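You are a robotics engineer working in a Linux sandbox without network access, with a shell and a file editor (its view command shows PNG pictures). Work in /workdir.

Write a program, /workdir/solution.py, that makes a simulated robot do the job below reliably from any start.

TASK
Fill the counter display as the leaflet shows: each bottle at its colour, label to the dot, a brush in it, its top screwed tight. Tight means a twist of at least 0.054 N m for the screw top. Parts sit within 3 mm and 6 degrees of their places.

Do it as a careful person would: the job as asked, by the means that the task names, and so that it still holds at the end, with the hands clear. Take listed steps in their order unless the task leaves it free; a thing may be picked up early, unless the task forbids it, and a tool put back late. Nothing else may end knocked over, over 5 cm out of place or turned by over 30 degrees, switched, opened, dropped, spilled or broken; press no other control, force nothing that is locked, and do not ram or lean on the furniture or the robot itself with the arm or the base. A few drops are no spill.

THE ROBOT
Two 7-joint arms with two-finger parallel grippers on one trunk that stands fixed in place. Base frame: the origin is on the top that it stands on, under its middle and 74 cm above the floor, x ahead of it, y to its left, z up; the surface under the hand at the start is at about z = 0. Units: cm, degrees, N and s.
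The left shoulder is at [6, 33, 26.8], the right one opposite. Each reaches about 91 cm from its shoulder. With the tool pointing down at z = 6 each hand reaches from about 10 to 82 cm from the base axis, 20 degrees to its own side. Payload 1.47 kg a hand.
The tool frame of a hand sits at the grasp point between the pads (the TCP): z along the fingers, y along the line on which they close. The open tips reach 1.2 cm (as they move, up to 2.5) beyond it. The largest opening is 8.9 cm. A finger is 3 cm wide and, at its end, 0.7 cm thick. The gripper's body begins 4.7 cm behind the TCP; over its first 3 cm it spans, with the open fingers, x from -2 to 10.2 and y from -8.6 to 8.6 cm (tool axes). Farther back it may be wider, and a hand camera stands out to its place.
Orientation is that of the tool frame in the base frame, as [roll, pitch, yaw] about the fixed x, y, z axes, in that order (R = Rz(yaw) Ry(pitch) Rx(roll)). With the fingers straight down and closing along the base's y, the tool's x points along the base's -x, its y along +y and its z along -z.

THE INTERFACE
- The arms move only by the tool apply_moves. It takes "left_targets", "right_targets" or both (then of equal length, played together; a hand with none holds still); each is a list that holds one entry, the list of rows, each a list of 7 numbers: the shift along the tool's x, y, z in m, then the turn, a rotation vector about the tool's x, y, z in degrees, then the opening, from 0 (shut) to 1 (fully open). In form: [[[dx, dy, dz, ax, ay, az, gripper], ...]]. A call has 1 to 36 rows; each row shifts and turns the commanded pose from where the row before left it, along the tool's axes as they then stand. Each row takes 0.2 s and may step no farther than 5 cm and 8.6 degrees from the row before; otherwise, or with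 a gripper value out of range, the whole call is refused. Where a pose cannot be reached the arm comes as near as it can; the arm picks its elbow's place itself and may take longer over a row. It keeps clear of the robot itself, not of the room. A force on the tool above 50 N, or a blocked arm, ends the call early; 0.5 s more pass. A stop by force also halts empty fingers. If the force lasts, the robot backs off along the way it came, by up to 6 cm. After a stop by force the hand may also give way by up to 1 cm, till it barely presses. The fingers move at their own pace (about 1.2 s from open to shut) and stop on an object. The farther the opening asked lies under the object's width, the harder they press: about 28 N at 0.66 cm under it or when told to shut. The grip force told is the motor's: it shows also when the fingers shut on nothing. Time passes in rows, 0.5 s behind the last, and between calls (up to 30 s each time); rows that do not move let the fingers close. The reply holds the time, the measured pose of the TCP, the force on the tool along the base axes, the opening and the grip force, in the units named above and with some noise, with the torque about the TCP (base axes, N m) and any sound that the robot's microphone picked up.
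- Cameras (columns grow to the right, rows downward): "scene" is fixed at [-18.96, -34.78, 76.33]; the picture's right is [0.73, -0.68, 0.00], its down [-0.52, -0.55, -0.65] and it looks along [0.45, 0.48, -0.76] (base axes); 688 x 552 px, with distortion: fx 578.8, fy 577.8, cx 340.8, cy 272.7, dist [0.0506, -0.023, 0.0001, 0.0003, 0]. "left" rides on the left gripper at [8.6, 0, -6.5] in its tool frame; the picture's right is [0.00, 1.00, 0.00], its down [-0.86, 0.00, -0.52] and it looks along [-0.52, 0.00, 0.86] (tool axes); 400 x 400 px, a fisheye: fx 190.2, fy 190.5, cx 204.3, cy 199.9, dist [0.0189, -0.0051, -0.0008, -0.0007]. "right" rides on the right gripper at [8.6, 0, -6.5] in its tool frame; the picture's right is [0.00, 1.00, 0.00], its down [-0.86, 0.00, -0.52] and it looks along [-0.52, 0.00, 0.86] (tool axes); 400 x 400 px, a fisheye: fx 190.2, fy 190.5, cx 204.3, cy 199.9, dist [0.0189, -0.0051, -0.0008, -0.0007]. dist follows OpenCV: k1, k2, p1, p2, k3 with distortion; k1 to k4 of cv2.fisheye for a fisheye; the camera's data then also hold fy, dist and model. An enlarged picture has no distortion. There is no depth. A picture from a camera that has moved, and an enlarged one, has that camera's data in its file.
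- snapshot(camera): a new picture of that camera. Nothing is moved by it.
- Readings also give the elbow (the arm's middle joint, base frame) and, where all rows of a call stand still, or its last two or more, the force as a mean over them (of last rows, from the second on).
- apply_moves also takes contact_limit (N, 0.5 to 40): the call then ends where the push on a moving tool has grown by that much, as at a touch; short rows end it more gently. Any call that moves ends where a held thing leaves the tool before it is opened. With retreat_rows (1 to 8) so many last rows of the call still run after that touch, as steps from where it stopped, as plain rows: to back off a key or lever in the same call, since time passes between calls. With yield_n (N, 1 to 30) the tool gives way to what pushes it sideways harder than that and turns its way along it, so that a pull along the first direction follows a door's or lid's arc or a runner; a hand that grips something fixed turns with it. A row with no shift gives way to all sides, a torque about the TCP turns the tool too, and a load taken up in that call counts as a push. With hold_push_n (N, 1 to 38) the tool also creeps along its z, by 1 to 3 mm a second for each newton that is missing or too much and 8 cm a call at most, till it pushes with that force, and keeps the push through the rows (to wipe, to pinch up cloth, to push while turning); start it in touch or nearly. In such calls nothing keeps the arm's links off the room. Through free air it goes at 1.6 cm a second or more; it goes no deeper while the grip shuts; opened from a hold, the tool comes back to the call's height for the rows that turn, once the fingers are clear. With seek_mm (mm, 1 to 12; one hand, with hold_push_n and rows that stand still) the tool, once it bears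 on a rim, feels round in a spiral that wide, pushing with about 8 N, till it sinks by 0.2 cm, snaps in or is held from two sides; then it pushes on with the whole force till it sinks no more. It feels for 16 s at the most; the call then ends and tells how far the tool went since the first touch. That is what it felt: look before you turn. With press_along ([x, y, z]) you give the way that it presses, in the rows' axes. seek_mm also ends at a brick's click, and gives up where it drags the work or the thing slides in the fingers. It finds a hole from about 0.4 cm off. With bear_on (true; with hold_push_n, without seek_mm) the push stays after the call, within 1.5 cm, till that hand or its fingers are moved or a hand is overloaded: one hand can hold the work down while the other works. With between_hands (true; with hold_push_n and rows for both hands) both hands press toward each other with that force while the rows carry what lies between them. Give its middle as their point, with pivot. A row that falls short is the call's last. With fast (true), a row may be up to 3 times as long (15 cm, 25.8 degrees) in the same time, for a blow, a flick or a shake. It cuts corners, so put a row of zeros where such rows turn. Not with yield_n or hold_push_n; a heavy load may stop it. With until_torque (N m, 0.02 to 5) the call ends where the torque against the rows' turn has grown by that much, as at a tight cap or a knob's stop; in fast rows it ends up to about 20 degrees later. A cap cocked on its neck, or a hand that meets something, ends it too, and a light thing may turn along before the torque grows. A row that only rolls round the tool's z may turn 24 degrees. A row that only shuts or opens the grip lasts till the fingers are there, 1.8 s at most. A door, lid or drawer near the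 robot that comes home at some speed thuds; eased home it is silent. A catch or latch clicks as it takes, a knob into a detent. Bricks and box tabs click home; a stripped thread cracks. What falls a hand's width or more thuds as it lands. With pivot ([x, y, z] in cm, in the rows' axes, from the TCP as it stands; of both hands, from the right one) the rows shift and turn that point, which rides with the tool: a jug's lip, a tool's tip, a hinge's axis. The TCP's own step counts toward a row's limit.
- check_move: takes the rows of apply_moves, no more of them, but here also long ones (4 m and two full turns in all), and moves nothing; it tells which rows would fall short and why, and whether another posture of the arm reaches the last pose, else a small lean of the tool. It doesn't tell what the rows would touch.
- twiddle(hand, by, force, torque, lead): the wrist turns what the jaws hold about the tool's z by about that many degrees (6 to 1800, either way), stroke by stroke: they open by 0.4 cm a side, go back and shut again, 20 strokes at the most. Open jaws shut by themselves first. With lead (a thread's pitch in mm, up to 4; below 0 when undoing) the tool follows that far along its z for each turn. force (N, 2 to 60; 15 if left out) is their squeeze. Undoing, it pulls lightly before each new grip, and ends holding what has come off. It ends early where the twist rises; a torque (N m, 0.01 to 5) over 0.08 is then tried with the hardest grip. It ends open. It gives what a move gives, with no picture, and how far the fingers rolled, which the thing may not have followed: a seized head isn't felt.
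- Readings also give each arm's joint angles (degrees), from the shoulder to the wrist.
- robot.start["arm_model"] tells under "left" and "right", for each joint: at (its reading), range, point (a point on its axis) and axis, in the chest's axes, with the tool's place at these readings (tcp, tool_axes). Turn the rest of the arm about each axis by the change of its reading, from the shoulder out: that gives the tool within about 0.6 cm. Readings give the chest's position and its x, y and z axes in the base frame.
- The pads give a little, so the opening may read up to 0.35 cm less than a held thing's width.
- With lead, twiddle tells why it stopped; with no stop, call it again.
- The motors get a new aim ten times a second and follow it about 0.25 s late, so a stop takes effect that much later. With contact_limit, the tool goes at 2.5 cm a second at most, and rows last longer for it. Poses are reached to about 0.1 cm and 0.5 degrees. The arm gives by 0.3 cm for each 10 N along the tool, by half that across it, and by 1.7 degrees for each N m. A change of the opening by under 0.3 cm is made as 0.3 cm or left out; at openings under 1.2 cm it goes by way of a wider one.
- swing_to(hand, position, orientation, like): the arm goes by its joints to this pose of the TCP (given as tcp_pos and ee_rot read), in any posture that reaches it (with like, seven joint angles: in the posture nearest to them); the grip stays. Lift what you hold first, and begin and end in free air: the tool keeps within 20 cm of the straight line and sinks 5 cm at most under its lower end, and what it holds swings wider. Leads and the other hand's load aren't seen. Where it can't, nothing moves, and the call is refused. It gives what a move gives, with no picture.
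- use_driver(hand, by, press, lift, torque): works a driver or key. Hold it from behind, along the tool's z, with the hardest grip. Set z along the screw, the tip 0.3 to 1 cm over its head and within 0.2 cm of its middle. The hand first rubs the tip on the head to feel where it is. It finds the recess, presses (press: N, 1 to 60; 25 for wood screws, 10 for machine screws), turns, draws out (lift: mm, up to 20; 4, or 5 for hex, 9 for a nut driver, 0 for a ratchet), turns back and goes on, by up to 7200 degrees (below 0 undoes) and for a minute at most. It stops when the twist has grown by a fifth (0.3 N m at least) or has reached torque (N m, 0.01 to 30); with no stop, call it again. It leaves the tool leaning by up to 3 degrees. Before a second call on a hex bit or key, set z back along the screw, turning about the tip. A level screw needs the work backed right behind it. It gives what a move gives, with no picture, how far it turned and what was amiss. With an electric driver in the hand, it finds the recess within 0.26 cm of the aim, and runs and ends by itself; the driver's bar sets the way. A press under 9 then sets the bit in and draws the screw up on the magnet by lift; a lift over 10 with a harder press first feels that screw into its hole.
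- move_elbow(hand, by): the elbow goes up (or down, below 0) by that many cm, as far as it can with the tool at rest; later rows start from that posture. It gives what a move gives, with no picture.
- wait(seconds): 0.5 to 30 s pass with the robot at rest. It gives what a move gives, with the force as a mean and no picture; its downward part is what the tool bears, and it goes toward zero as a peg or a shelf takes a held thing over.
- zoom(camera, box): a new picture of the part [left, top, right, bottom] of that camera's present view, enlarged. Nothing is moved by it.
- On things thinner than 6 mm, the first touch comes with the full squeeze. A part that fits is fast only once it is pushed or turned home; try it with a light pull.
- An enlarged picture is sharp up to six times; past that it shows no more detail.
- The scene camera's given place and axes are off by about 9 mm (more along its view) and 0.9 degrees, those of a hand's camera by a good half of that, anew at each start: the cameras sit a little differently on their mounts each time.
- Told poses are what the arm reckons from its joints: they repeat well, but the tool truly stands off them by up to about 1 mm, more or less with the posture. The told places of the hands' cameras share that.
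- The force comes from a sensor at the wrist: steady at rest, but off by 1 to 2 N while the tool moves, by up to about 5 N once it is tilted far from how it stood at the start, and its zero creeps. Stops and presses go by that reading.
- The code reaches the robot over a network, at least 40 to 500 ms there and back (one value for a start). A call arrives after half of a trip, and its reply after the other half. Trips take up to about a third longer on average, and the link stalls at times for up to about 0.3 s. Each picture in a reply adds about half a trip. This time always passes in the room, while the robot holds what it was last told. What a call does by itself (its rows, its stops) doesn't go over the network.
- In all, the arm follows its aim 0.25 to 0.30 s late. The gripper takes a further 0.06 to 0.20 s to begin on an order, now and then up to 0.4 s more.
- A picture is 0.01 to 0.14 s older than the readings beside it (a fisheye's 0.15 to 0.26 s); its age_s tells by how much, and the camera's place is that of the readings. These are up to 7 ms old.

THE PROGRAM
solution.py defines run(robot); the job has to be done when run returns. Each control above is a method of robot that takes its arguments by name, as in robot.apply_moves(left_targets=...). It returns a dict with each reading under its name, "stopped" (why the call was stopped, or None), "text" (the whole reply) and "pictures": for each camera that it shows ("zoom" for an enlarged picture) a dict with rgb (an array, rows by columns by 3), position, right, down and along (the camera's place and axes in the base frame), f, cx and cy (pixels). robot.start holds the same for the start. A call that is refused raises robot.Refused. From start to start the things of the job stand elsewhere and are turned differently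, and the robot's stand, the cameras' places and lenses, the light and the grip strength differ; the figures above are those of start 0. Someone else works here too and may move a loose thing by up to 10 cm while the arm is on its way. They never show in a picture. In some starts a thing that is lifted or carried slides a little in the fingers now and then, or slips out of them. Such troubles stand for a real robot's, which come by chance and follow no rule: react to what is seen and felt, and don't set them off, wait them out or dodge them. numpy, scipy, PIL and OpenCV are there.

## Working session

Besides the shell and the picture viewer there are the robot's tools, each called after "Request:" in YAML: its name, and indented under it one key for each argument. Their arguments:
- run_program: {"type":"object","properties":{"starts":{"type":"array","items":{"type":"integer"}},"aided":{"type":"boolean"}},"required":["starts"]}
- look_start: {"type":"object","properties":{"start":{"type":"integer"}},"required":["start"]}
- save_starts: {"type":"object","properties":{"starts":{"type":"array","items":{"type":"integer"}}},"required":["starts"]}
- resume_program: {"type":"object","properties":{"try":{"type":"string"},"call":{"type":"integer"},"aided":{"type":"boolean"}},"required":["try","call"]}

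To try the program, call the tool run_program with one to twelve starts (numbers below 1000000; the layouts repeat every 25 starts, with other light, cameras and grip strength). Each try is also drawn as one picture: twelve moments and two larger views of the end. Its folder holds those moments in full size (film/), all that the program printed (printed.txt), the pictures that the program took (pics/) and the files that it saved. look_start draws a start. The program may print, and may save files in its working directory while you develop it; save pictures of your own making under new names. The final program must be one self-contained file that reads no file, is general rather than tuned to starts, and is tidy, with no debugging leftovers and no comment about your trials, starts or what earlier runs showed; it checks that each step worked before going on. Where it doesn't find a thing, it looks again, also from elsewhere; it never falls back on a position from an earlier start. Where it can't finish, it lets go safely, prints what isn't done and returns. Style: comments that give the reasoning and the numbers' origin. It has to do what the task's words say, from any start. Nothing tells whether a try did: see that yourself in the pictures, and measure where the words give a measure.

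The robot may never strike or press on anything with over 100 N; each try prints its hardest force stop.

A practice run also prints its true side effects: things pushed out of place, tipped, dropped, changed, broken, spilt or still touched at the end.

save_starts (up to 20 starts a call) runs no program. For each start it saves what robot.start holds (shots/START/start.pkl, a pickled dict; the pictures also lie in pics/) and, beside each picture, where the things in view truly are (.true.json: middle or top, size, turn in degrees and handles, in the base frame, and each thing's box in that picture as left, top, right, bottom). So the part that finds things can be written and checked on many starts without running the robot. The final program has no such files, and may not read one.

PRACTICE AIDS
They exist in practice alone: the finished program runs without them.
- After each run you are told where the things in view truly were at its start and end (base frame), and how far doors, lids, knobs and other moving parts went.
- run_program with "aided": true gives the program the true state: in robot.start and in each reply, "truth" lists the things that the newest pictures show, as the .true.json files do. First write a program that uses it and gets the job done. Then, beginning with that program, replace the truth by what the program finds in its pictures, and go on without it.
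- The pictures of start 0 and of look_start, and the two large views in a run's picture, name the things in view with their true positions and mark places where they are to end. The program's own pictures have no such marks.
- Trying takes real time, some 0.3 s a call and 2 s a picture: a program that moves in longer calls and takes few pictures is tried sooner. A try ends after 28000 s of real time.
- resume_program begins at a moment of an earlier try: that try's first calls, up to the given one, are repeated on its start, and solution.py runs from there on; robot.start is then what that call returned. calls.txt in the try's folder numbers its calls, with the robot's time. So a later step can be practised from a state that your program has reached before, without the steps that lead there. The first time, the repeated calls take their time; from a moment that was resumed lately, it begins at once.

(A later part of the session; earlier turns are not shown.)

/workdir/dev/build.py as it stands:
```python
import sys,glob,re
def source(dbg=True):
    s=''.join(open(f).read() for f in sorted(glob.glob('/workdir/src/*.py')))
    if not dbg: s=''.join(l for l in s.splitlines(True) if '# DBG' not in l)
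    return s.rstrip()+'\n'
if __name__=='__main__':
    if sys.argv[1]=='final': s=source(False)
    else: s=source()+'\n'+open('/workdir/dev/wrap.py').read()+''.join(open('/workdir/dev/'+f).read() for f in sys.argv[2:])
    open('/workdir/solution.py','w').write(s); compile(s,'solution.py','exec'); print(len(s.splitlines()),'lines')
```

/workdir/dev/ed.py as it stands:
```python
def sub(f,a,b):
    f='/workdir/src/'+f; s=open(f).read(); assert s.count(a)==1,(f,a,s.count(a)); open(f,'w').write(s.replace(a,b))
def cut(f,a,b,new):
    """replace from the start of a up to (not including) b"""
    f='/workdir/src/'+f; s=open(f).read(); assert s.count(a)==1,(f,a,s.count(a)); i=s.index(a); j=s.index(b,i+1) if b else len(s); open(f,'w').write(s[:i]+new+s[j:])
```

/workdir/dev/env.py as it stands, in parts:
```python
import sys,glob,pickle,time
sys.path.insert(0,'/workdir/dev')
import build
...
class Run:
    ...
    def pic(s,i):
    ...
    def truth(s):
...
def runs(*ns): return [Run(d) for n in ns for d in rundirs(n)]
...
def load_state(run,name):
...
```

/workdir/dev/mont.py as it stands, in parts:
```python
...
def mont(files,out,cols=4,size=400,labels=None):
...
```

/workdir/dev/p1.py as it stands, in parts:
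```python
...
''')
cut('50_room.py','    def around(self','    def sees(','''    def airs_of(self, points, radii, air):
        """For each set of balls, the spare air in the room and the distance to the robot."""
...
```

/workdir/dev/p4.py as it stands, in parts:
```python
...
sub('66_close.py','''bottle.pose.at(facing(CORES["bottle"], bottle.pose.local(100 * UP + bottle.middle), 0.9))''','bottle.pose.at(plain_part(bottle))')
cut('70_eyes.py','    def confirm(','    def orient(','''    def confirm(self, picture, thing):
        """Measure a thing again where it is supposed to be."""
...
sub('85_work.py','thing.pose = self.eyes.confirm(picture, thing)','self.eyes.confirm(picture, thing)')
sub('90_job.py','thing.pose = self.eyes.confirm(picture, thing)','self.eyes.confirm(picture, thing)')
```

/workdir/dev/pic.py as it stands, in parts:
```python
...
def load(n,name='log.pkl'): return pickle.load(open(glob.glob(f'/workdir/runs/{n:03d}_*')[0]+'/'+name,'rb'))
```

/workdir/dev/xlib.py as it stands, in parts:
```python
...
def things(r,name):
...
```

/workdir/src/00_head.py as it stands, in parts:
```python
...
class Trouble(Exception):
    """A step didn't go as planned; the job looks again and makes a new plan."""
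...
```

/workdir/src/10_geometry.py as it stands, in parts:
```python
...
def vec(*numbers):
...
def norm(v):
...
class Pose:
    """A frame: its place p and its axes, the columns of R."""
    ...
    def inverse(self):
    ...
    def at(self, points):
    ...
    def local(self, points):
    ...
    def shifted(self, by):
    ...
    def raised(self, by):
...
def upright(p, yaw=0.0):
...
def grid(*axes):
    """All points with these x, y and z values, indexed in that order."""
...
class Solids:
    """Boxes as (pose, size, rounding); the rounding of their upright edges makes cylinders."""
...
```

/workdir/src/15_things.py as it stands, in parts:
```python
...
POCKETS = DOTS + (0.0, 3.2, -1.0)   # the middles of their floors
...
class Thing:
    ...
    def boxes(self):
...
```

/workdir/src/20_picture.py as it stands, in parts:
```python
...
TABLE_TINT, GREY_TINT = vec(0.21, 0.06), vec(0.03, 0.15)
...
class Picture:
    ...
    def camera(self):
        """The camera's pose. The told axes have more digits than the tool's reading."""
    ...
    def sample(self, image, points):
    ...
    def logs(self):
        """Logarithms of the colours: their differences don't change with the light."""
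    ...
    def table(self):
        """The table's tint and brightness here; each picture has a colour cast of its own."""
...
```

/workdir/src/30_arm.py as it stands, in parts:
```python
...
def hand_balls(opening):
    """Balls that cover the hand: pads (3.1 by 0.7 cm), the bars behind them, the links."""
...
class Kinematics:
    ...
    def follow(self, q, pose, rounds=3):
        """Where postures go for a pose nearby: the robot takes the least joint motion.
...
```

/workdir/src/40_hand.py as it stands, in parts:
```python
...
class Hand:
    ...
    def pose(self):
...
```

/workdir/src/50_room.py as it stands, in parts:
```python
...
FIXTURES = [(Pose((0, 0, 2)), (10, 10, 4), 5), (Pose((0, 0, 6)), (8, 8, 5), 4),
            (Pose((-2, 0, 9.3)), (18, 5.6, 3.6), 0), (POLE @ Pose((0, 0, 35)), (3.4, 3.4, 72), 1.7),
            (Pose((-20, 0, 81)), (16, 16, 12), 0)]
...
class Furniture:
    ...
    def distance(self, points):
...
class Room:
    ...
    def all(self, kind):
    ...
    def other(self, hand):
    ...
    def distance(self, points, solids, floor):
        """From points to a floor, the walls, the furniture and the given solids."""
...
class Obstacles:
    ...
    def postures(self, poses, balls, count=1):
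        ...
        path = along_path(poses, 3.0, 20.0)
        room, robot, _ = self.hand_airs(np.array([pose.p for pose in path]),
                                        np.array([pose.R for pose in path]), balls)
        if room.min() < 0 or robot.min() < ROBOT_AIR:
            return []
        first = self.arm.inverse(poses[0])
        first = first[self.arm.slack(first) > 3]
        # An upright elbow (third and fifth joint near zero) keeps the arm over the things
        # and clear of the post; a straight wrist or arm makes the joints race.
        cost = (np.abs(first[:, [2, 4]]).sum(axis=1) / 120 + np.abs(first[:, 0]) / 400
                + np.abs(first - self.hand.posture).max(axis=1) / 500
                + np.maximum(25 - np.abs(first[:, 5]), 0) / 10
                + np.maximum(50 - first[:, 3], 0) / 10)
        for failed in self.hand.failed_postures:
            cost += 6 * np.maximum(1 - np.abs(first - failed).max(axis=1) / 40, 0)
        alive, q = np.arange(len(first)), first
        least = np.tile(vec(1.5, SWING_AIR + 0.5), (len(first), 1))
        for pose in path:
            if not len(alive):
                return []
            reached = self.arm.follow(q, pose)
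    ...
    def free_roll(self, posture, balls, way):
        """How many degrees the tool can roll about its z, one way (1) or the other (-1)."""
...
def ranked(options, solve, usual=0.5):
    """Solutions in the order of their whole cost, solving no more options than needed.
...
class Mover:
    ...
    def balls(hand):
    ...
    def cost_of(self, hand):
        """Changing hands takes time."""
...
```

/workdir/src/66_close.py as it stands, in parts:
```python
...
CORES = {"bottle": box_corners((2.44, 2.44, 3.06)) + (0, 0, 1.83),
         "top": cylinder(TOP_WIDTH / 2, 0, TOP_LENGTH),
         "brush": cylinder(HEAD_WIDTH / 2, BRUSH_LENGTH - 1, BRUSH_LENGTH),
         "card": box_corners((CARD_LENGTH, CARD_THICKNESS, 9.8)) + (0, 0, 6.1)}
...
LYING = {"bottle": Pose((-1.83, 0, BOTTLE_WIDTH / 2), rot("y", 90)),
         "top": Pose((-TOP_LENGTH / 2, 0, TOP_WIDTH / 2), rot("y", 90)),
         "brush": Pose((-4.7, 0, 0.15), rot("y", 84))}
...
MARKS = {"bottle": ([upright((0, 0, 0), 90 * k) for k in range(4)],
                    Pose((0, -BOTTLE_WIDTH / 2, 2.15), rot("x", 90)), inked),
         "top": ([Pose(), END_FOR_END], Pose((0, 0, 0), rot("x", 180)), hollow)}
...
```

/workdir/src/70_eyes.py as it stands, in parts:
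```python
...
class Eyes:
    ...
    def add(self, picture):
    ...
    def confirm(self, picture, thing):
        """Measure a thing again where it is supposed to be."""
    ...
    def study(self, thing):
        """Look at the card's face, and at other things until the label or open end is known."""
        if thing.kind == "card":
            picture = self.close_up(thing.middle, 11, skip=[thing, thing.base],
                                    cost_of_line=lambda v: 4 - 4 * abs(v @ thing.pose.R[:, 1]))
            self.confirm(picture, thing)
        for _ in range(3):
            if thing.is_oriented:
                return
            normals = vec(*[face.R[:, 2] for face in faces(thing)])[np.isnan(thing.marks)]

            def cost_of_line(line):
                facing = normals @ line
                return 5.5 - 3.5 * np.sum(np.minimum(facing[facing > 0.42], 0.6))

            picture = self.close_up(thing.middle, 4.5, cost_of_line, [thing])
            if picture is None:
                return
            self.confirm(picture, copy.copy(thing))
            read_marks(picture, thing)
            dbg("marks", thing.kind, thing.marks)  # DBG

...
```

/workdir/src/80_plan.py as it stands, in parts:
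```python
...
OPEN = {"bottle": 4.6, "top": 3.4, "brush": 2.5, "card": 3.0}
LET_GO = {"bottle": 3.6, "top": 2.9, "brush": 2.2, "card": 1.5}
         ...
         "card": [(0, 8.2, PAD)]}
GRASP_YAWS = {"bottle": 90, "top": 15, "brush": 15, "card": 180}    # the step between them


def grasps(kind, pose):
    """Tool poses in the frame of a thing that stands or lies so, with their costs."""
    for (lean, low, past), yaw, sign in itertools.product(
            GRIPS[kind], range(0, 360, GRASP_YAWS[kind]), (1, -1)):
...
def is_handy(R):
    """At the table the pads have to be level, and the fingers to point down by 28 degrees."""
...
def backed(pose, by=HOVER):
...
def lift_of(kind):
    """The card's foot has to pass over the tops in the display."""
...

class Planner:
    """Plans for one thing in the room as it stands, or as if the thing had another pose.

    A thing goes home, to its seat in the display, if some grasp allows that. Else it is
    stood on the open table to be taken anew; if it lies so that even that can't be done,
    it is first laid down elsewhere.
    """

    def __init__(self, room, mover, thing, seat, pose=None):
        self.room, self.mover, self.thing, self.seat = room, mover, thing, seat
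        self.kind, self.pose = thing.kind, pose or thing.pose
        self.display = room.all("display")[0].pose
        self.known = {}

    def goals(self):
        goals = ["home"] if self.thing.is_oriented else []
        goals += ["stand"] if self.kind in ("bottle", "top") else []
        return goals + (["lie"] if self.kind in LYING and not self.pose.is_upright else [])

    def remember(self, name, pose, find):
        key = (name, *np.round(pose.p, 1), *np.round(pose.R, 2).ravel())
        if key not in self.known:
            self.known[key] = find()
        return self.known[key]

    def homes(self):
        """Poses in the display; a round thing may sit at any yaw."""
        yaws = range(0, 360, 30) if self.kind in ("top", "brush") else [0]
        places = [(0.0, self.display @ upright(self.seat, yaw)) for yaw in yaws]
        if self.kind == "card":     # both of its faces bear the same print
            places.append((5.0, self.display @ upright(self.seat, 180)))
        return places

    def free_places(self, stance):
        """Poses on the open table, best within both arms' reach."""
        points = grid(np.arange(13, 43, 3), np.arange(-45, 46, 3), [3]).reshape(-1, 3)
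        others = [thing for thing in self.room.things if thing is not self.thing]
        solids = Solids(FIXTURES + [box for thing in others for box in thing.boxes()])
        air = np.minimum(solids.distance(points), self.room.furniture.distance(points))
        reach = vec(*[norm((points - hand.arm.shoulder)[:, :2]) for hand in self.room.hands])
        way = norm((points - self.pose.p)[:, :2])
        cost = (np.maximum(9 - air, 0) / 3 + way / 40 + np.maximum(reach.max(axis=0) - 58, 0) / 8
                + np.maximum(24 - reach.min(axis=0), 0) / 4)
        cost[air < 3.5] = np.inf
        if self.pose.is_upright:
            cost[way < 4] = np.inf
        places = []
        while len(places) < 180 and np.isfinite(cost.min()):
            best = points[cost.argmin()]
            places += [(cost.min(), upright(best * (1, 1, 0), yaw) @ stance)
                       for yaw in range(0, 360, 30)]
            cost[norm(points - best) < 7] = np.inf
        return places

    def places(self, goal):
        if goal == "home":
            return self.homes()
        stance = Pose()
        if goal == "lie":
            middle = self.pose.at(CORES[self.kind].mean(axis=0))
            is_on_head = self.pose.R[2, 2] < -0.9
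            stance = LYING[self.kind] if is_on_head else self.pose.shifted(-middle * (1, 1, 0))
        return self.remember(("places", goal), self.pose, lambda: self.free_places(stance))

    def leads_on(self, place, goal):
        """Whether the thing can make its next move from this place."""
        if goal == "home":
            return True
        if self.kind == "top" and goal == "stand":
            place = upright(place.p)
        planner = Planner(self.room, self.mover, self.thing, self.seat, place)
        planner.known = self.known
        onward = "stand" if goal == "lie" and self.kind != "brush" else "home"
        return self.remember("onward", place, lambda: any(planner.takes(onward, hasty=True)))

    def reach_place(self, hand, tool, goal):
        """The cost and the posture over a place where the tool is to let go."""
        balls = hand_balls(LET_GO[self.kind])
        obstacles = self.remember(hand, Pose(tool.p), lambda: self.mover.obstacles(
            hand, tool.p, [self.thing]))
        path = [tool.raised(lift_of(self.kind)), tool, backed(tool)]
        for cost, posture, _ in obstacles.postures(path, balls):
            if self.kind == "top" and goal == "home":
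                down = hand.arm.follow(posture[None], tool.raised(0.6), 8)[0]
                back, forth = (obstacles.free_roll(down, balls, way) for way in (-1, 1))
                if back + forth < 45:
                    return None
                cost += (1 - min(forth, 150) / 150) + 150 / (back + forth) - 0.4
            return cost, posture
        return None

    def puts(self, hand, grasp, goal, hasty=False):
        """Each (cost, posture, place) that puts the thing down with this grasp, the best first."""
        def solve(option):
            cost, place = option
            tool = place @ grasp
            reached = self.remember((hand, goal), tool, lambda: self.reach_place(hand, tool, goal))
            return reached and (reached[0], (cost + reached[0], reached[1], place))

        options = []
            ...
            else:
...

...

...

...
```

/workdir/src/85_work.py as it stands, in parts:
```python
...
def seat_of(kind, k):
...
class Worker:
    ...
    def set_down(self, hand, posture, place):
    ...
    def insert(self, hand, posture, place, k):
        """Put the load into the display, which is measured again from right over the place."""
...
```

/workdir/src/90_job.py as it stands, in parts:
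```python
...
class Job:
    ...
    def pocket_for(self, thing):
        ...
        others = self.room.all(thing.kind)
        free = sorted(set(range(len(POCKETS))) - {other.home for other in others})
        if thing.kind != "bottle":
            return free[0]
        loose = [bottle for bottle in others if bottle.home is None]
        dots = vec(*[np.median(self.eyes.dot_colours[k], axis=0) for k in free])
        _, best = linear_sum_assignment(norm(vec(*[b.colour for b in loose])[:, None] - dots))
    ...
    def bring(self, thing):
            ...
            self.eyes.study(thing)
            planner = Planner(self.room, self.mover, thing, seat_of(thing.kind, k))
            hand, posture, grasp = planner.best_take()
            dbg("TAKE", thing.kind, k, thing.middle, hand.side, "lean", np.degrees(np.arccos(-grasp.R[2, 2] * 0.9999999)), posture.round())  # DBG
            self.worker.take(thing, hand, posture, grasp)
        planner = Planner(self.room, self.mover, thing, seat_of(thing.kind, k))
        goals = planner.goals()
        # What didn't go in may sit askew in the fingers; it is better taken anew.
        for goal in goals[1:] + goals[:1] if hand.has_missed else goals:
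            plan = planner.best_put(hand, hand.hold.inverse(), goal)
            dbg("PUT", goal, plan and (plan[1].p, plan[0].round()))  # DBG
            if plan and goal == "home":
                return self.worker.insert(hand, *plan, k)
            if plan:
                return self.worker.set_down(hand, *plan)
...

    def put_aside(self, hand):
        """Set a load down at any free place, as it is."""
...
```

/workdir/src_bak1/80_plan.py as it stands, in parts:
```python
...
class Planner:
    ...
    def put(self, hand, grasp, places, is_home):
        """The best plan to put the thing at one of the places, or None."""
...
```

```bash
cd /workdir && cp -r src src_bak2 && cd dev && cat > /tmp/e.py <<'EOF'
import sys; sys.path.insert(0,'/workdir/dev')
from ed import *
cut('80_plan.py','class Planner:',None,'''class Planner:
    """Plans for one thing in the room as it stands, or as if the thing had another pose.

    A thing goes home, to its seat in the display, if some grasp allows that. Else it is
    stood on the open table to be taken anew; if it lies so that even that can't be done,
    it is first laid down elsewhere.
    """

    def __init__(self, room, mover, thing, seat, pose=None):
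        self.room, self.mover, self.thing, self.seat = room, mover, thing, seat
        self.kind, self.pose = thing.kind, pose or thing.pose
        self.display = room.all("display")[0].pose
        self.known = {}

    def goals(self):
        goals = ["home"] if self.thing.is_oriented else []
        goals += ["stand"] if self.kind in ("bottle", "top") else []
        return goals + (["lie"] if self.kind in LYING and not self.pose.is_upright else [])

    def remember(self, name, pose, find):
        key = (name, *np.round(pose.p, 1), *np.round(pose.R, 2).ravel())
        if key not in self.known:
            self.known[key] = find()
        return self.known[key]

    def homes(self):
        """Poses in the display; a round thing may sit at any yaw."""
        yaws = range(0, 360, 30) if self.kind in ("top", "brush") else [0]
        places = [(0.0, self.display @ upright(self.seat, yaw)) for yaw in yaws]
        if self.kind == "card":     # both of its faces bear the same print
            places.append((5.0, self.display @ upright(self.seat, 180)))
        return places

    def free_places(self, stance):
        """Poses on the open table, best within both arms' easy reach."""
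        points = grid(np.arange(13, 43, 3), np.arange(-45, 46, 3), [3]).reshape(-1, 3)
        others = [thing for thing in self.room.things if thing is not self.thing]
        solids = Solids(FIXTURES + [box for thing in others for box in thing.boxes()])
        air = np.minimum(solids.distance(points), self.room.furniture.distance(points))
        reach = vec(*[norm((points - hand.arm.shoulder)[:, :2]) for hand in self.room.hands])
        way = norm((points - self.pose.p)[:, :2])
        cost = (np.maximum(9 - air, 0) / 3 + way / 60 + np.maximum(reach.max(axis=0) - 58, 0) / 8
                + np.maximum(28 - reach.min(axis=0), 0) / 5)
        cost[air < 3.5] = np.inf
        if self.pose.is_upright:
            cost[way < 4] = np.inf
        places = []
        while len(places) < 180 and np.isfinite(cost.min()):
            best = points[cost.argmin()]
            places += [(cost.min(), upright(best * (1, 1, 0), yaw) @ stance)
                       for yaw in range(0, 360, 30)]
            cost[norm(points - best) < 7] = np.inf
        return places

    def places(self, goal):
        if goal == "home":
            return self.homes()
        stance = Pose()
        if goal == "lie":
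            middle = self.pose.at(CORES[self.kind].mean(axis=0))
            is_on_head = self.pose.R[2, 2] < -0.9
            stance = LYING[self.kind] if is_on_head else self.pose.shifted(-middle * (1, 1, 0))
        return self.remember(("places", goal), self.pose, lambda: self.free_places(stance))

    def leads_on(self, place, goal, limit):
        """Whether the thing can make its next move from this place, with some ease to spare."""
        if goal == "home":
            return True
        if self.kind == "top" and goal == "stand":
            place = upright(place.p)
        planner = Planner(self.room, self.mover, self.thing, self.seat, place)
        planner.known = self.known
        onward = "stand" if goal == "lie" and self.kind != "brush" else "home"
        return self.remember(("onward", limit), place,
                             lambda: any(planner.takes(onward, limit - 0.3, hasty=True)))

    def reach(self, hand, path, opening):
        """The obstacles, and the best cost and posture for a way down to a tool's pose and up."""
        obstacles = self.remember(hand, Pose(path[1].p.round()), lambda: self.mover.obstacles(
            hand, path[1].p, [self.thing]))
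        postures = obstacles.postures(path, hand_balls(opening))
        return (obstacles, *postures[0][:2]) if postures else (obstacles, np.nan, None)

    def reach_to_take(self, hand, tool):
        path = [backed(tool), tool, tool.raised(lift_of(self.kind))]
        return self.reach(hand, path, OPEN[self.kind])[1:]

    def reach_to_put(self, hand, tool, goal):
        path = [tool.raised(lift_of(self.kind)), tool, backed(tool)]
        obstacles, cost, posture = self.reach(hand, path, LET_GO[self.kind])
        if posture is not None and self.kind == "top" and goal == "home":
            # A top is screwed on by rolling the tool, best in few strokes.
            down = hand.arm.follow(posture[None], tool.raised(0.6), 8)[0]
            back, forth = (obstacles.free_roll(down, hand_balls(LET_GO["top"]), way)
                           for way in (-1, 1))
            cost += (60 / (back + forth) - min(forth, 150) / 300 if back + forth >= 45 else np.nan)
        return cost, posture

    def puts(self, hand, grasp, goal, limit=np.inf, hasty=False):
        """Each (cost, posture, place) that puts the thing down with this grasp, the best first."""
        def solve(option):
            cost, place = option
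            tool = place @ grasp
            more, posture = self.remember((hand, goal), tool,
                                          lambda: self.reach_to_put(hand, tool, goal))
            return (more, (cost + more, posture, place)) if more <= limit else None

        options = []
        for cost, place in self.places(goal):
            R = place.R @ grasp.R
            if goal != "home":
                is_fit = is_handy(R)
            else:
                is_fit = R[2, 2] < (-0.99 if self.kind == "top" else 0.1)
                # From the display's front the camera sees the dots, from behind the bottles.
                cost += 0.4 * (1 + R[:, 0] @ self.display.R[:, 1])
            if is_fit:
                options.append((cost, (cost, place)))
        return ranked(options, solve, np.inf if hasty else 0.5 + (goal != "home"))

    def takes(self, goal, limit, hasty=False):
        """Each (hand, posture, grasp) with which the thing can be put at a goal, the best first."""
        def solve(option):
            hand, grasp = option
            tool = self.pose @ grasp
            cost, posture = self.remember((hand, "take"), tool,
                                          lambda: self.reach_to_take(hand, tool))
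            for more, _, _ in self.puts(hand, grasp, goal, limit, hasty) if cost <= limit else ():
                return cost + more, (hand, posture, grasp)
            return None

        options = [(cost + self.mover.cost_of(hand), (hand, grasp))
                   for cost, grasp in grasps(self.kind, self.pose) for hand in self.room.hands]
        return ranked(options, solve, np.inf if hasty else 0.5)

    def best_put(self, hand, grasp, goal, limit):
        """The best (posture, place) from which the thing can go on, or None."""
        for _, posture, place in itertools.islice(self.puts(hand, grasp, goal, limit), 30):
            if self.leads_on(place, goal, limit):
                return posture, place
        return None

    def best_take(self):
        for limit, goal in itertools.product(LIMITS, self.goals()):
            for hand, posture, grasp in itertools.islice(self.takes(goal, limit), 6):
                if self.best_put(hand, grasp, goal, limit):
                    dbg("plan", goal, limit)  # DBG
                    return hand, posture, grasp
        raise Trouble(f"no hand can take the {self.kind}")

''')
sub('80_plan.py','''# the step between them
''','''# the step between them

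# The most that a posture may cost (an easy one costs under 1). A stop on the table is
# preferred to an awkward posture, where ways are tight and the robot may refuse them.
LIMITS = (2.3, 3.8, np.inf)
''')
sub('50_room.py','''        # and clear of the post; a straight wrist or arm makes the joints race.
''','''        # and clear of the post; a straight wrist or arm makes the joints race, and a wrist
        # that is bent backward has a long way back.
''')
sub('50_room.py','''                + np.maximum(25 - np.abs(first[:, 5]), 0) / 10
''','''                + np.clip(25 - first[:, 5], 0, 25) / 10
''')
sub('70_eyes.py','''            self.confirm(picture, copy.copy(thing))
''','')
cut('90_job.py','        planner = Planner(self.room, self.mover, thing, seat_of(thing.kind, k))\n        goals','    def put_aside','''        planner = Planner(self.room, self.mover, thing, seat_of(thing.kind, k))
        plans = list(itertools.product(LIMITS, planner.goals()))
        # What didn't get home may sit askew in the fingers; it is better taken anew.
        for limit, goal in sorted(plans, key=lambda plan: hand.has_missed and plan[1] == "home"):
            plan = planner.best_put(hand, hand.hold.inverse(), goal, limit + 0.4)
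            if plan: dbg("PUT", goal, limit, plan[1].p, plan[0].round())  # DBG
            if plan and goal == "home":
                return self.worker.insert(hand, *plan, k)
            if plan:
                return self.worker.set_down(hand, *plan)
        return self.put_aside(hand)

''')
sub('90_job.py','''        free = sorted(set(range(len(POCKETS))) - {other.home for other in others})
        if thing.kind != "bottle":
            return free[0]
''','''        free = sorted(set(range(len(POCKETS))) - {other.home for other in others})
        if thing.kind != "bottle":
            if _S.get("few"): free = [k for k in free if k in {b.home for b in self.room.all("bottle")}]  # DBG
            return free[0]
''')
EOF
python3 /tmp/e.py && cat > u5.py <<'EOF'
from env import *
_S={}
LOG=[]
def dbg(*a):
    if a[0]=='plan': LOG.append(a[1:])
for d,nm in (('022_start14','trouble_805'),('022_start0','seen'),('022_start9','seen'),('024_start3','seen'),('024_start7','seen'))[int(sys.argv[1]):int(sys.argv[2])]:
    job=load_state('/workdir/runs/'+d,nm); room=job.room
    for kind in ('bottle','top'):
      for n,th in enumerate(room.all(kind)):
        th.marks[:]=2
        for flip in ([0,1] if th.kind=='top' and not th.pose.is_upright else [0]):
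            if flip: th.pose=th.pose@MARKS['top'][0][1]
            t0=time.time(); pl=Planner(room,job.mover,th,seat_of(th.kind,n))
            try: plan=pl.best_take(); g,l=LOG[-1]; put=pl.best_put(plan[0],plan[2],g,l)
            except Trouble: plan=g=l=None
            print(d[-2:],kind[0],th.middle.round()[:2],int(th.pose.is_upright),g,l,plan and (plan[0].side[0],int(np.degrees(np.arccos(-plan[2].R[2,2]*.99999))),put[1].p.round()[:2].tolist()),'%.0fs'%(time.time()-t0),end=' | ',flush=True)
      for b in room.all('bottle'): room.things.remove(b)
    print()
EOF
(timeout 400 python3 u5.py 0 2 > /tmp/a.txt 2>&1 &  timeout 400 python3 u5.py 2 5 > /tmp/b.txt 2>&1; wait); cat /tmp/a.txt /tmp/b.txt | sed 's/  */ /g; s/\. / /g; s/\.\]/]/g; s/\.0//g'
```

```text
Traceback (most recent call last):
 File "/workdir/dev/u5.py", line 14, in <module>
 try: plan=pl.best_take(); g,l=LOG[-1]; put=pl.best_put(plan[0],plan[2],g,l)
 ~~~^^^^
IndexError: list index out of range
Traceback (most recent call last):
 File "/workdir/dev/u5.py", line 14, in <module>
 try: plan=pl.best_take(); g,l=LOG[-1]; put=pl.best_put(plan[0],plan[2],g,l)
 ~~~^^^^
IndexError: list index out of range
```

```bash
cd /workdir/dev && sed -i 's/^_S={}$/import env/; s/^for d,nm in/env.dbg=dbg\nfor d,nm in/' u5.py && echo "_S={}" >> env.py && (timeout 400 python3 u5.py 0 2 > /tmp/a.txt 2>&1 &  timeout 400 python3 u5.py 2 5 > /tmp/b.txt 2>&1; wait); cat /tmp/a.txt /tmp/b.txt | sed 's/  */ /g; s/\. / /g; s/\.\]/]/g; s/\.0//g'
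```

```text
14 b [34 15] 1 home 2.3 ('r', 0, [10, 11]) 1s | 14 b [20 13] 1 home 2.3 ('l', 0, [15, 12]) 1s | 14 b [29 15] 1 home 2.3 ('l', 0, [20, 13]) 1s | 14 b [15 12] 1 home 2.3 ('l', 0, [24, 14]) 1s | 14 b [10 11] 1 home 2.3 ('l', 0, [29, 15]) 1s | 14 b [24 14] 1 home 2.3 ('l', 0, [34, 15]) 1s | 14 t [38 32] 0 stand 2.3 ('r', 58, [25, -24]) 1s | 14 t [38 32] 0 lie 3.8 ('l', 90, [26, -16]) 2s | 14 t [26 32] 0 lie 2.3 ('r', 90, [40, 4]) 1s | 14 t [26 32] 0 lie 2.3 ('r', 90, [40, 4]) 1s | 14 t [16 44] 0 stand 2.3 ('l', 58, [34, 42]) 1s | 14 t [16 44] 0 lie inf ('l', 90, [27, -15]) 1s | 14 t [32 29] 0 lie 2.3 ('l', 90, [40, 4]) 2s | 14 t [32 29] 0 stand 2.3 ('l', 38, [13, -9]) 2s | 14 t [21 41] 0 stand 2.3 ('l', 38, [13, -9]) 3s | 14 t [21 41] 0 stand 2.3 ('l', 38, [13, -9]) 2s | 14 t [40 51] 0 None None None 0s | 14 t [40 51] 0 stand 2.3 ('l', 58, [34, 42]) 1s | 
t0 b [ 18 -15] 1 home 2.3 ('l', 0, [36, 30]) 1s | t0 b [38 52] 1 home 2.3 ('l', 0, [33, 26]) 1s | t0 b [12 56] 1 home 2.3 ('l', 0, [29, 23]) 1s | t0 b [25 67] 1 home 2.3 ('l', 0, [25, 19]) 1s | t0 b [44 57] 1 home 2.3 ('l', 38, [22, 16]) 0s | t0 b [ 1 -14] 1 home 2.3 ('l', 0, [18, 12]) 1s | t0 t [26 50] 0 lie 2.3 ('l', 90, [37, 10]) 1s | t0 t [26 50] 0 lie 2.3 ('l', 90, [38, 10]) 2s | t0 t [42 40] 0 None None None 0s | t0 t [42 40] 0 stand 2.3 ('r', 58, [13, -15]) 2s | t0 t [30 40] 0 lie 2.3 ('l', 90, [37, 10]) 1s | t0 t [30 40] 0 lie 2.3 ('l', 90, [38, 13]) 1s | t0 t [21 51] 0 stand 2.3 ('l', 58, [40, 21]) 2s | t0 t [21 51] 0 stand 2.3 ('l', 58, [40, 21]) 2s | t0 t [21 45] 1 stand 2.3 ('l', 38, [37, 12]) 5s | t0 t [13 43] 1 stand 2.3 ('l', 38, [37, 12]) 4s | 
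t9 b [ 29 -23] 1 home 2.3 ('l', 15, [39, 15]) 1s | t9 b [16 43] 1 home 2.3 ('l', 15, [34, 14]) 1s | t9 b [27 54] 1 home 2.3 ('l', 0, [29, 14]) 1s | t9 b [37 59] 1 home 2.3 ('l', 15, [24, 13]) 1s | t9 b [ 9 47] 1 home 2.3 ('l', 15, [19, 13]) 1s | t9 b [ 9 -17] 1 home 2.3 ('l', 0, [14, 13]) 1s | t9 t [33 26] 0 lie 2.3 ('l', 90, [31, -2]) 2s | t9 t [33 26] 0 lie 2.3 ('l', 90, [33, -0]) 2s | t9 t [35 40] 0 lie 2.3 ('l', 90, [30, -1]) 2s | t9 t [35 40] 0 stand 2.3 ('r', 58, [31, -24]) 1s | t9 t [ 2 22] 0 lie 3.8 ('r', 90, [31, 2]) 1s | t9 t [ 2 22] 0 stand 2.3 ('l', 58, [28, 24]) 1s | t9 t [30 47] 0 stand 2.3 ('l', 38, [31, -24]) 1s | t9 t [30 47] 0 stand 2.3 ('l', 58, [28, 24]) 1s | t9 t [24 44] 0 stand 2.3 ('l', 38, [31, -24]) 1s | t9 t [24 44] 0 stand 2.3 ('l', 58, [28, 24]) 1s | t9 t [22 27] 1 home 2.3 ('r', 0, [14, 13]) 1s | 
t3 b [38 -1] 1 home 2.3 ('l', 0, [24, -34]) 1s | t3 b [14 15] 1 home 2.3 ('r', 15, [24, -29]) 1s | t3 b [ 19 -62] 1 home 2.3 ('r', 15, [23, -24]) 1s | t3 b [27 20] 1 home 2.3 ('r', 0, [23, -19]) 1s | t3 b [ 7 12] 1 home 2.3 ('r', 0, [23, -14]) 1s | t3 b [ 11 -45] 1 home 2.3 ('r', 15, [23, -9]) 1s | t3 t [31 4] 0 stand 2.3 ('r', 58, [37, -6]) 1s | t3 t [31 4] 0 stand 2.3 ('l', 58, [37, -6]) 1s | t3 t [36 9] 0 stand 2.3 ('r', 58, [37, 15]) 1s | t3 t [36 9] 0 lie 2.3 ('r', 90, [34, 13]) 1s | t3 t [ 39 -16] 0 lie 2.3 ('l', 90, [37, -17]) 0s | t3 t [ 39 -16] 0 stand 2.3 ('l', 58, [37, -6]) 1s | t3 t [22 -1] 0 lie 2.3 ('r', 90, [38, -5]) 1s | t3 t [22 -1] 0 stand 2.3 ('r', 58, [37, -6]) 1s | t3 t [11 -2] 1 stand 2.3 ('r', 38, [37, -6]) 2s | t3 t [19 6] 1 home 2.3 ('r', 0, [23, -9]) 0s | 
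t7 b [20 48] 1 home 2.3 ('l', 15, [19, 21]) 1s | t7 b [ 27 -33] 1 home 2.3 ('l', 0, [19, 16]) 1s | t7 b [15 58] 1 home 2.3 ('l', 0, [19, 11]) 1s | t7 b [45 37] 0 None None None 0s | t7 b [ 5 -24] 1 home 3.8 ('l', 15, [19, 1]) 0s | t7 b [27 56] 1 home 2.3 ('l', 0, [19, -4]) 1s | t7 t [30 31] 0 lie 2.3 ('l', 90, [33, 16]) 1s | t7 t [30 31] 0 lie 2.3 ('l', 90, [31, 13]) 1s | t7 t [37 35] 0 lie 2.3 ('l', 90, [33, 16]) 1s | t7 t [37 35] 0 lie 2.3 ('l', 90, [31, 13]) 1s | t7 t [27 37] 0 lie 2.3 ('l', 90, [31, 13]) 1s | t7 t [27 37] 0 lie 2.3 ('l', 90, [33, 16]) 1s | t7 t [17 31] 0 stand 3.8 ('l', 38, [31, 6]) 0s | t7 t [17 31] 0 stand 3.8 ('l', 38, [31, 6]) 0s | t7 t [28 25] 1 home 2.3 ('l', 0, [19, 1]) 1s | t7 t [37 23] 1 stand 2.3 ('l', 38, [31, 15]) 2s | 
```

```bash
cd /workdir/dev && cat > u8.py <<'EOF'
from env import *
for d,nm,kind,xy in (('022_start14','trouble_805','top',(40,51)),('022_start0','seen','top',(42,40)),('024_start7','seen','bottle',(45,37))):
    job=load_state('/workdir/runs/'+d,nm); room=job.room
    th=min(room.all(kind),key=lambda t:norm(t.middle[:2]-xy))
    r=Run('/workdir/runs/'+d); print(d,th.middle,th.pose.R[:,2],[ (t['name'],t['centre'],t['tilt']) for t in r.truth() if norm(vec(*t['centre'])-th.middle)<9],room.sides)
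    if kind=='top':
        for b in room.all('bottle'): room.things.remove(b)
    for cost,g in grasps(kind,th.pose):
        tool=th.pose@g
        if tool.R[2,2]>-0.97: continue
        for hand in room.hands[:1]:
            ob=job.mover.obstacles(hand,th.middle,[th]); balls=hand_balls(OPEN[kind])
            pts=tool.at(balls[:,:3]); f=room.furniture.distance(pts)-balls[:,3]
            print('  ',tool.R[:,0],'furn',f.min().round(1),balls[f.argmin()],'solids',(ob.solids.distance(pts)-balls[:,3]).min().round(1),len(ob.postures([backed(tool),tool,tool.raised(7)],balls)))
    # furniture map
    X,Y=np.meshgrid(np.arange(30,62),np.arange(xy[1]-16,xy[1]+17),indexing='ij')
    H=np.zeros(X.shape,int)
    for z in range(1,30): H[room.furniture.distance(np.stack([X,Y,np.full(X.shape,z)],-1).astype(float))<0]=z
    for x,row in list(zip(X[:,0],H))[8:26:2]: print(x,' '.join('%2d'%h if h else ' .' for h in row))
EOF
timeout 200 python3 u8.py
```

```text
022_start14 [40.26 50.55  0.95] [0.49 0.87 0.  ] [] [-52.0, np.float64(82.0)]
   [0.49 0.87 0.  ] furn 0.1 [ 9.3  0.  -8.1  2.3] solids 15.6 0
   [-0.49 -0.87  0.  ] furn 0.9 [ 0.   -6.05 -4.79  1.  ] solids 11.1 0
38  .  .  .  .  .  .  .  .  .  .  .  .  .  .  .  .  .  .  .  .  .  .  .  .  .  .  .  .  .  .  .  .  .
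40  .  .  .  .  .  .  .  .  .  .  .  .  .  .  .  .  .  .  .  . 28 28 28 28 28 28 28 28 28 28 28 28 28
42  .  .  .  .  .  .  .  .  .  .  .  .  .  .  .  .  .  .  .  . 28 28 28 28 28 28 28 28 28 28 28 28 28
44  .  .  .  .  .  .  .  .  .  .  .  .  .  .  .  .  .  .  .  . 28 28 28 28 28 28 28 28 28 28 28 28 28
46  .  .  .  .  .  .  .  .  .  .  .  .  .  .  .  .  .  .  .  . 28 28 28 28 28 28 28 28 28 28 28 28 28
48 28 28 28 28 28 28 28  .  .  .  . 28 28 28 28 28 28 28 28 28 28 28 28 28 28 28 28 28 28 28 28 28 28
50 28 28 28 28 28 28 28 28  .  . 28 28 28 28 28 28 28 28 28 28 28 28 28 28 28 28 28 28 28 28 28 28 28
52 28 28 28 28 28 27 27  .  .  . 28 28 28 28 28 28 28 28 28 28 28 28 28 28 28 28 28 28 28 28 28 28 28
54 28 28 28 28 23 23  .  .  .  . 28 28 28 28 28 28 28 28 28 28 28 28 28 28 28 28 28 28 28 28 28 28 28
022_start0 [41.78 39.58  0.95] [0.93 0.37 0.  ] [] [-52.0, np.float64(81.0)]
   [0.93 0.37 0.  ] furn 0.9 [ 9.3  0.  -8.1  2.3] solids 5.3 0
   [-0.93 -0.37  0.  ] furn 1.6 [  0.   -1.  -14.5   3.9] solids 5.3 0
38  .  .  .  .  .  .  .  .  .  .  .  .  .  .  .  .  .  .  .  .  .  .  .  .  .  .  .  .  .  .  .  .  .
40  .  .  .  .  .  .  .  .  .  .  .  .  .  .  .  .  .  .  .  .  .  .  .  .  .  .  .  .  .  .  .  .  .
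42  .  .  .  .  .  .  .  .  .  .  .  .  .  .  .  .  .  .  .  .  .  .  .  .  .  .  .  .  .  .  .  .  .
44  .  .  .  .  .  .  .  .  .  .  .  .  .  .  .  .  .  .  .  .  .  .  .  .  .  .  .  .  .  .  .  .  .
46  .  .  .  .  .  .  .  .  .  .  .  .  .  .  .  .  .  .  .  .  .  .  .  .  .  .  .  .  .  .  .  .  .
48 28 28 28 28 28 28 28 28 28 28  .  . 28 28 28 28 28 28 28 28 28 28 28 28 28 28 28 28 25 27 28 28 28
50 28 28 28 28 28 28 28 28 28 28 27 22 28 28 28 28 28 28 28 28 28 28 28 28 28 28 28 28 28 27 28 28 28
52 28 28 28 28 28 28 28 28 28 28 28 24 28 28 28 28 28 28 28 28 28 28 28 28 28 28 28 28 25 28 28 28 28
54 28 28 28 28 28 28 28 28 28 28 28 25 28 28 28 28 28 28 28 28 28 28 28 28 28 26 26 23 25 28 28 28 28
024_start7 [44.73 36.59  1.4 ] [ 0.11 -0.99  0.  ] [('square bottle', [44.4, 36.7, 2.5], 0)] [np.float64(-53.0), np.float64(72.0)]
   [ 0.11 -0.99  0.  ] furn -2.6 [  0.   -2.2 -10.    3.2] solids 2.6 0
   [-0.11  0.99  0.  ] furn -2.6 [  0.    2.2 -10.    3.2] solids 2.6 0
38  .  .  .  .  .  .  .  .  .  .  .  .  .  .  .  .  .  .  .  .  .  .  .  .  .  .  .  .  .  .  .  .  .
40  .  .  .  .  1  1  1  2  2  2  .  .  .  .  .  .  .  .  .  .  .  .  .  .  .  .  .  .  .  . 28 28 28
42  9  8  7  7  6  5  5  4  2  2  .  .  .  .  .  .  .  .  .  .  .  .  .  .  .  .  .  .  .  . 28 28 28
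44 15 14 12  6  5  4  4  3  2  2  .  .  .  . 26 26 26 26  .  .  .  .  .  .  .  .  .  .  .  . 28 28 28
46 14 13 12 11  5  5  4  3  3  2  . 28 28 28 28 28 28 28 28  .  .  .  .  .  .  .  .  .  .  . 28 28 28
48 28 28 28 28 28 28 28 28 28 28 28 28 28 28 28 28 28 28 28 28 28 28 28 28 28 28 28 28 28 28 28 28 28
50 28 28 28 28 28 28 28 28 28 28 28 28 28 28 28 27 27 27 23 28 28 28 28 28 28 28 28 28 28 28 28 28 28
52 28 28 28 28 28 28 28 28 28 28 28 28 28 21 21 21 21 19 23 28 28 28 28 28 28 28 28 28 28 28 28 28 28
54 28 28 28 28 28 28 28 28 28 28 28 28 16 16 16  9 14 19 23 28 28 28 28 28 28 28 28 28 28 28 28 28 28
```

```bash
cd /workdir/dev && cat mont.py | head -20; ls ../shots | tr '\n' ' '; ls ../shots/0 ../shots/0/pics; python3 - <<'EOF'
import sys; sys.path.insert(0,'/workdir/dev')
from mont import mont
import glob
fs=[glob.glob(f'/workdir/shots/{n}/pics/*scene.png')[0] for n in (0,7,14,9)]
mont(fs,'/workdir/view/a.png',2,688,['0','7','14','9'])
EOF
grep -h "recognise\|found" ../runs/024_start7/trace.txt | grep -B2 "44.7" | cut -c1-160
```

```text
import sys,glob,cv2,numpy as np
def mont(files,out,cols=4,size=400,labels=None):
    ims=[]
    for i,f in enumerate(files):
        im=cv2.imread(f) if isinstance(f,str) else f
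        k=size/max(im.shape[:2]); im=cv2.resize(im,None,fx=k,fy=k,interpolation=cv2.INTER_CUBIC if k>1 else cv2.INTER_AREA)
        c=np.zeros((size,size,3),np.uint8); c[:im.shape[0],:im.shape[1]]=im[:size,:size]
        t=labels[i] if labels else (f.split('/')[-1][:-4] if isinstance(f,str) else str(i))
        cv2.putText(c,t,(4,16),0,.5,(0,255,255),1); ims.append(c)
    while len(ims)%cols: ims.append(np.zeros_like(ims[0]))
    cv2.imwrite(out,np.vstack([np.hstack(ims[i:i+cols]) for i in range(0,len(ims),cols)]))
if __name__=='__main__':
    d=sorted(glob.glob(f'/workdir/runs/{int(sys.argv[1]):03d}_*'))[0]
    fs=sorted(glob.glob(d+'/pics/*.png'),key=lambda f:int(f.split('/')[-1].split('_')[0])); fs=[f for f in fs if '/000_' not in f]
    a,b=(int(sys.argv[2]),int(sys.argv[3])) if len(sys.argv)>3 else (0,9999)
    fs=[f for f in fs if a<=int(f.split('/')[-1].split('_')[0])<=b]
    mont(fs,'/workdir/view/a.png',int(sys.argv[4]) if len(sys.argv)>4 else 4,int(sys.argv[5]) if len(sys.argv)>5 else 400)
0 1 10 11 12 13 14 15 16 17 18 19 2 20 21 22 23 24 3 4 5 6 7 8 9 ../shots/0:
pics
start.pkl

../shots/0/pics:
000_left.json
000_left.png
000_left.true.json
000_right.json
000_right.png
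000_right.true.json
000_scene.json
000_scene.png
000_scene.true.json
170 recognise [17.04 31.06  0.  ] [0.35 0.5  0.37 0.93 0.43]
170 found top [17.09 30.99  0.95] 0.0 (array([0.01, 0.01, 0.05]), 82.0, 90)
175 recognise [44.76 37.    0.  ] [0.83 0.39 0.84 0.59 0.38]
175 found bottle [44.73 36.59  1.4 ] 0.0 (array([-0.33,  0.11,  1.1 ]), 7.0, 0)
```

View /workdir/view/a.png

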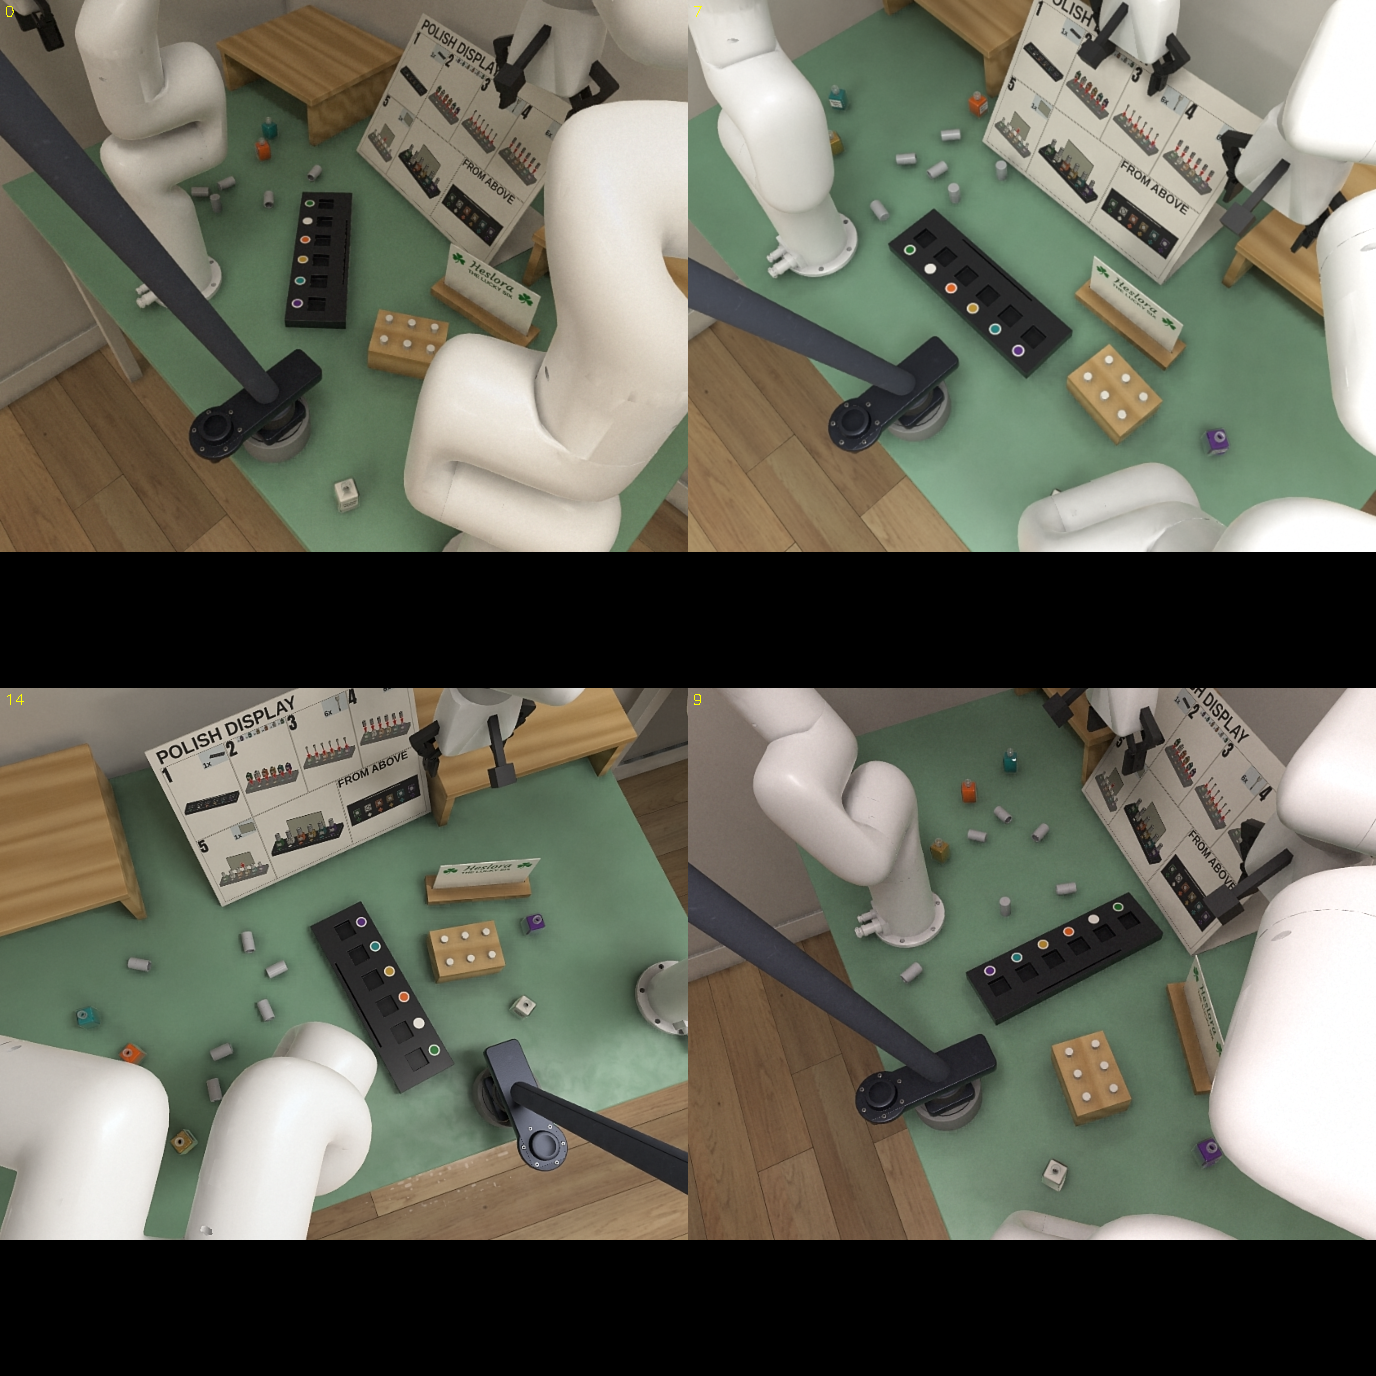

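```bash
cd /workdir && python3 - <<'EOF'
import json,glob,collections
names=collections.Counter()
for n in range(25):
    seen={}
    for f in glob.glob(f'shots/{n}/pics/*.true.json'):
        T=json.load(open(f)); T=T if isinstance(T,list) else T.get('things',T)
        for t in T:
            names[t['name']]+=1
            if t['name'] not in('square bottle','bottle brush insert','screw top','header card','counter display'): seen[(t['name'],tuple(t.get('centre',t.get('top',[]))))]=t
    if n<3: print(n,[{k:v for k,v in t.items() if k!='box'} for t in seen.values()])
print(names)
EOF
grep -n "leaflet\|riser" -ri dev/*.py | head -5
```

```text
0 []
1 []
2 []
Counter({'bottle brush insert': 444, 'square bottle': 435, 'screw top': 171, 'counter display': 75, 'header card': 75})
dev/t4.py:24:print('leaflet foot',gr(11,512,958),gr(8,1410,660),gr(8,1267,582),'top-left',tri((8,1292,473),(11,583,815)),'top right',tri((8,1476,519),(10,296,920)))
dev/t4.py:25:print('riser leg',gr(13,1307,1080),'corner',tri((13,1303,1027),(10,262,1040)),[gr(13,1303,1027,z) for z in(8,10,12)])
```

```bash
cd /workdir/dev && cat > u9.py <<'EOF'
from env import *
done=set()
for r in runs(24,23,22,19,18):
    if r.n in done: continue
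    done.add(r.n)
    P=[r.pic(i) for i,e in enumerate(r.log) if e['tag'] in('overview','learn_camera','look_round') and e['data'].get('model')=='fisheye' and e['t']<200]
    if len(P)<6: print(r.n,'few'); continue
    out=[]
    for p in P:
        t=p.tint-p.table[0]+TABLE_TINT
        p.wood=cv2.morphologyEx(np.uint8((t[...,1]>0.45)&(t[...,0]<0.17)&(p.logs[...,1]>3.6)),cv2.MORPH_OPEN,np.ones((3,3))).astype(np.float32)
    for side in (1,-1):
        best=[]
        for z in np.arange(4,24,1.0):
            pts=grid(np.arange(42,80,.5),side*np.arange(15,100,.5),[z])[:,:,0]
            W=[];B=[]
            for p in P:
                v=p.camera.local(pts); ok=(v[...,2]>.45*norm(v))&(norm(v)<65)
                W.append(np.where(ok,p.sample(p.wood,pts),np.nan)); B.append(np.where(ok,p.sample(p.bare,pts),np.nan))
            W=np.array(W);B=np.array(B); nw=(W>.5).sum(0); nb=(B>.5).sum(0)
            best.append(int(((nw>=3)&(nb==0)).sum()/4/10))
        out.append(best)
    print(r.n,len(P),*[' '.join('%2d'%b for b in o[::1]) for o in out],sep=' | ')
    if r.n==14:
        mont([np.hstack([p.rgb[...,::-1],np.dstack([p.wood*255,p.bare*255,p.wood*0]).astype(np.uint8)]) for p in P[-8:]],'/workdir/view/a.png',2,700)
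        im=cv2.imread('/workdir/view/a.png'); cv2.imwrite('/workdir/view/a.png',np.vstack([im[i*700:i*700+350] for i in range(4)]))
EOF
timeout 500 python3 u9.py
```

```text
3 | 25 | 60 63 66 67 68 68 66 61 54 48 41 36 32 28 24 19 15 10  6  3 | 45 49 48 49 52 54 54 53 52 50 47 46 44 42 37 30 23 15  7  2
7 | 25 | 28 32 33 34 34 34 34 34 33 32 31 29 25 19 14 10  8  5  2  1 | 82 80 77 76 76 76 74 72 70 65 61 55 49 42 36 32 27 20 13  8
9 | 25 | 29 33 36 39 42 45 47 48 48 46 42 38 34 29 25 20 15 10  6  3 | 47 49 50 52 54 56 57 56 53 49 45 42 39 35 31 25 20 17 13  8
14 | 25 | 25 25 25 24 23 21 19 17 15 13 11 12 12 10  6  6  5  3  1  0 | 80 77 73 70 68 65 61 58 56 51 42 35 29 24 19 15 11  8  5  4
2 | 27 | 62 63 63 63 61 58 55 54 51 48 44 40 34 29 22 17 11  7  3  1 | 44 44 45 47 47 48 49 47 45 41 40 40 37 36 33 28 20 13  7  2
0 | 25 | 47 47 48 49 51 51 51 49 46 43 40 38 35 30 25 19 14 10  6  2 | 57 53 51 51 53 56 55 50 46 40 35 30 25 20 15  9  5  2  0  0
5 | 23 | 43 39 34 31 29 27 26 25 23 20 21 21 21 20 15 11  6  3  1  0 | 53 54 53 50 47 44 42 40 36 32 30 29 26 22 18 13  9  4  1  0
13 | 23 | 35 39 43 45 45 46 45 46 44 40 33 32 30 29 25 19 14 10  7  5 | 36 40 43 46 49 53 53 49 44 36 26 18 14 12 10 10  8  5  1  0
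17 | 22 | 19 20 23 26 28 28 29 27 26 25 24 21 19 17 14 10  7  4  1  0 | 38 38 37 36 33 32 34 32 30 25 20 15 13 10  8  6  5  3  1  0
20 | 22 | 25 28 28 28 28 27 26 23 21 21 19 17 14 12 10  8  6  4  2  0 | 43 48 52 52 51 50 46 42 38 34 27 19 15 12  9  6  4  2  0  0
21 | 23 | 26 29 31 33 34 36 36 35 32 30 27 24 22 19 13  8  5  1  0  0 | 28 28 28 30 33 36 38 36 32 27 22 17 12  8  6  3  1  0  0  0
24 | 23 | 53 55 56 57 57 57 56 54 49 46 43 39 35 28 21 15 10  6  3  1 | 32 35 36 35 33 34 35 31 28 25 22 18 17 16 16 15 13  9  5  1
6 | 21 | 51 50 48 47 46 44 41 37 33 29 25 21 18 15 12  9  6  4  2  0 | 15 15 15 15 16 16 16 17 16 16 15 13 11  8  6  4  2  0  0  0
```

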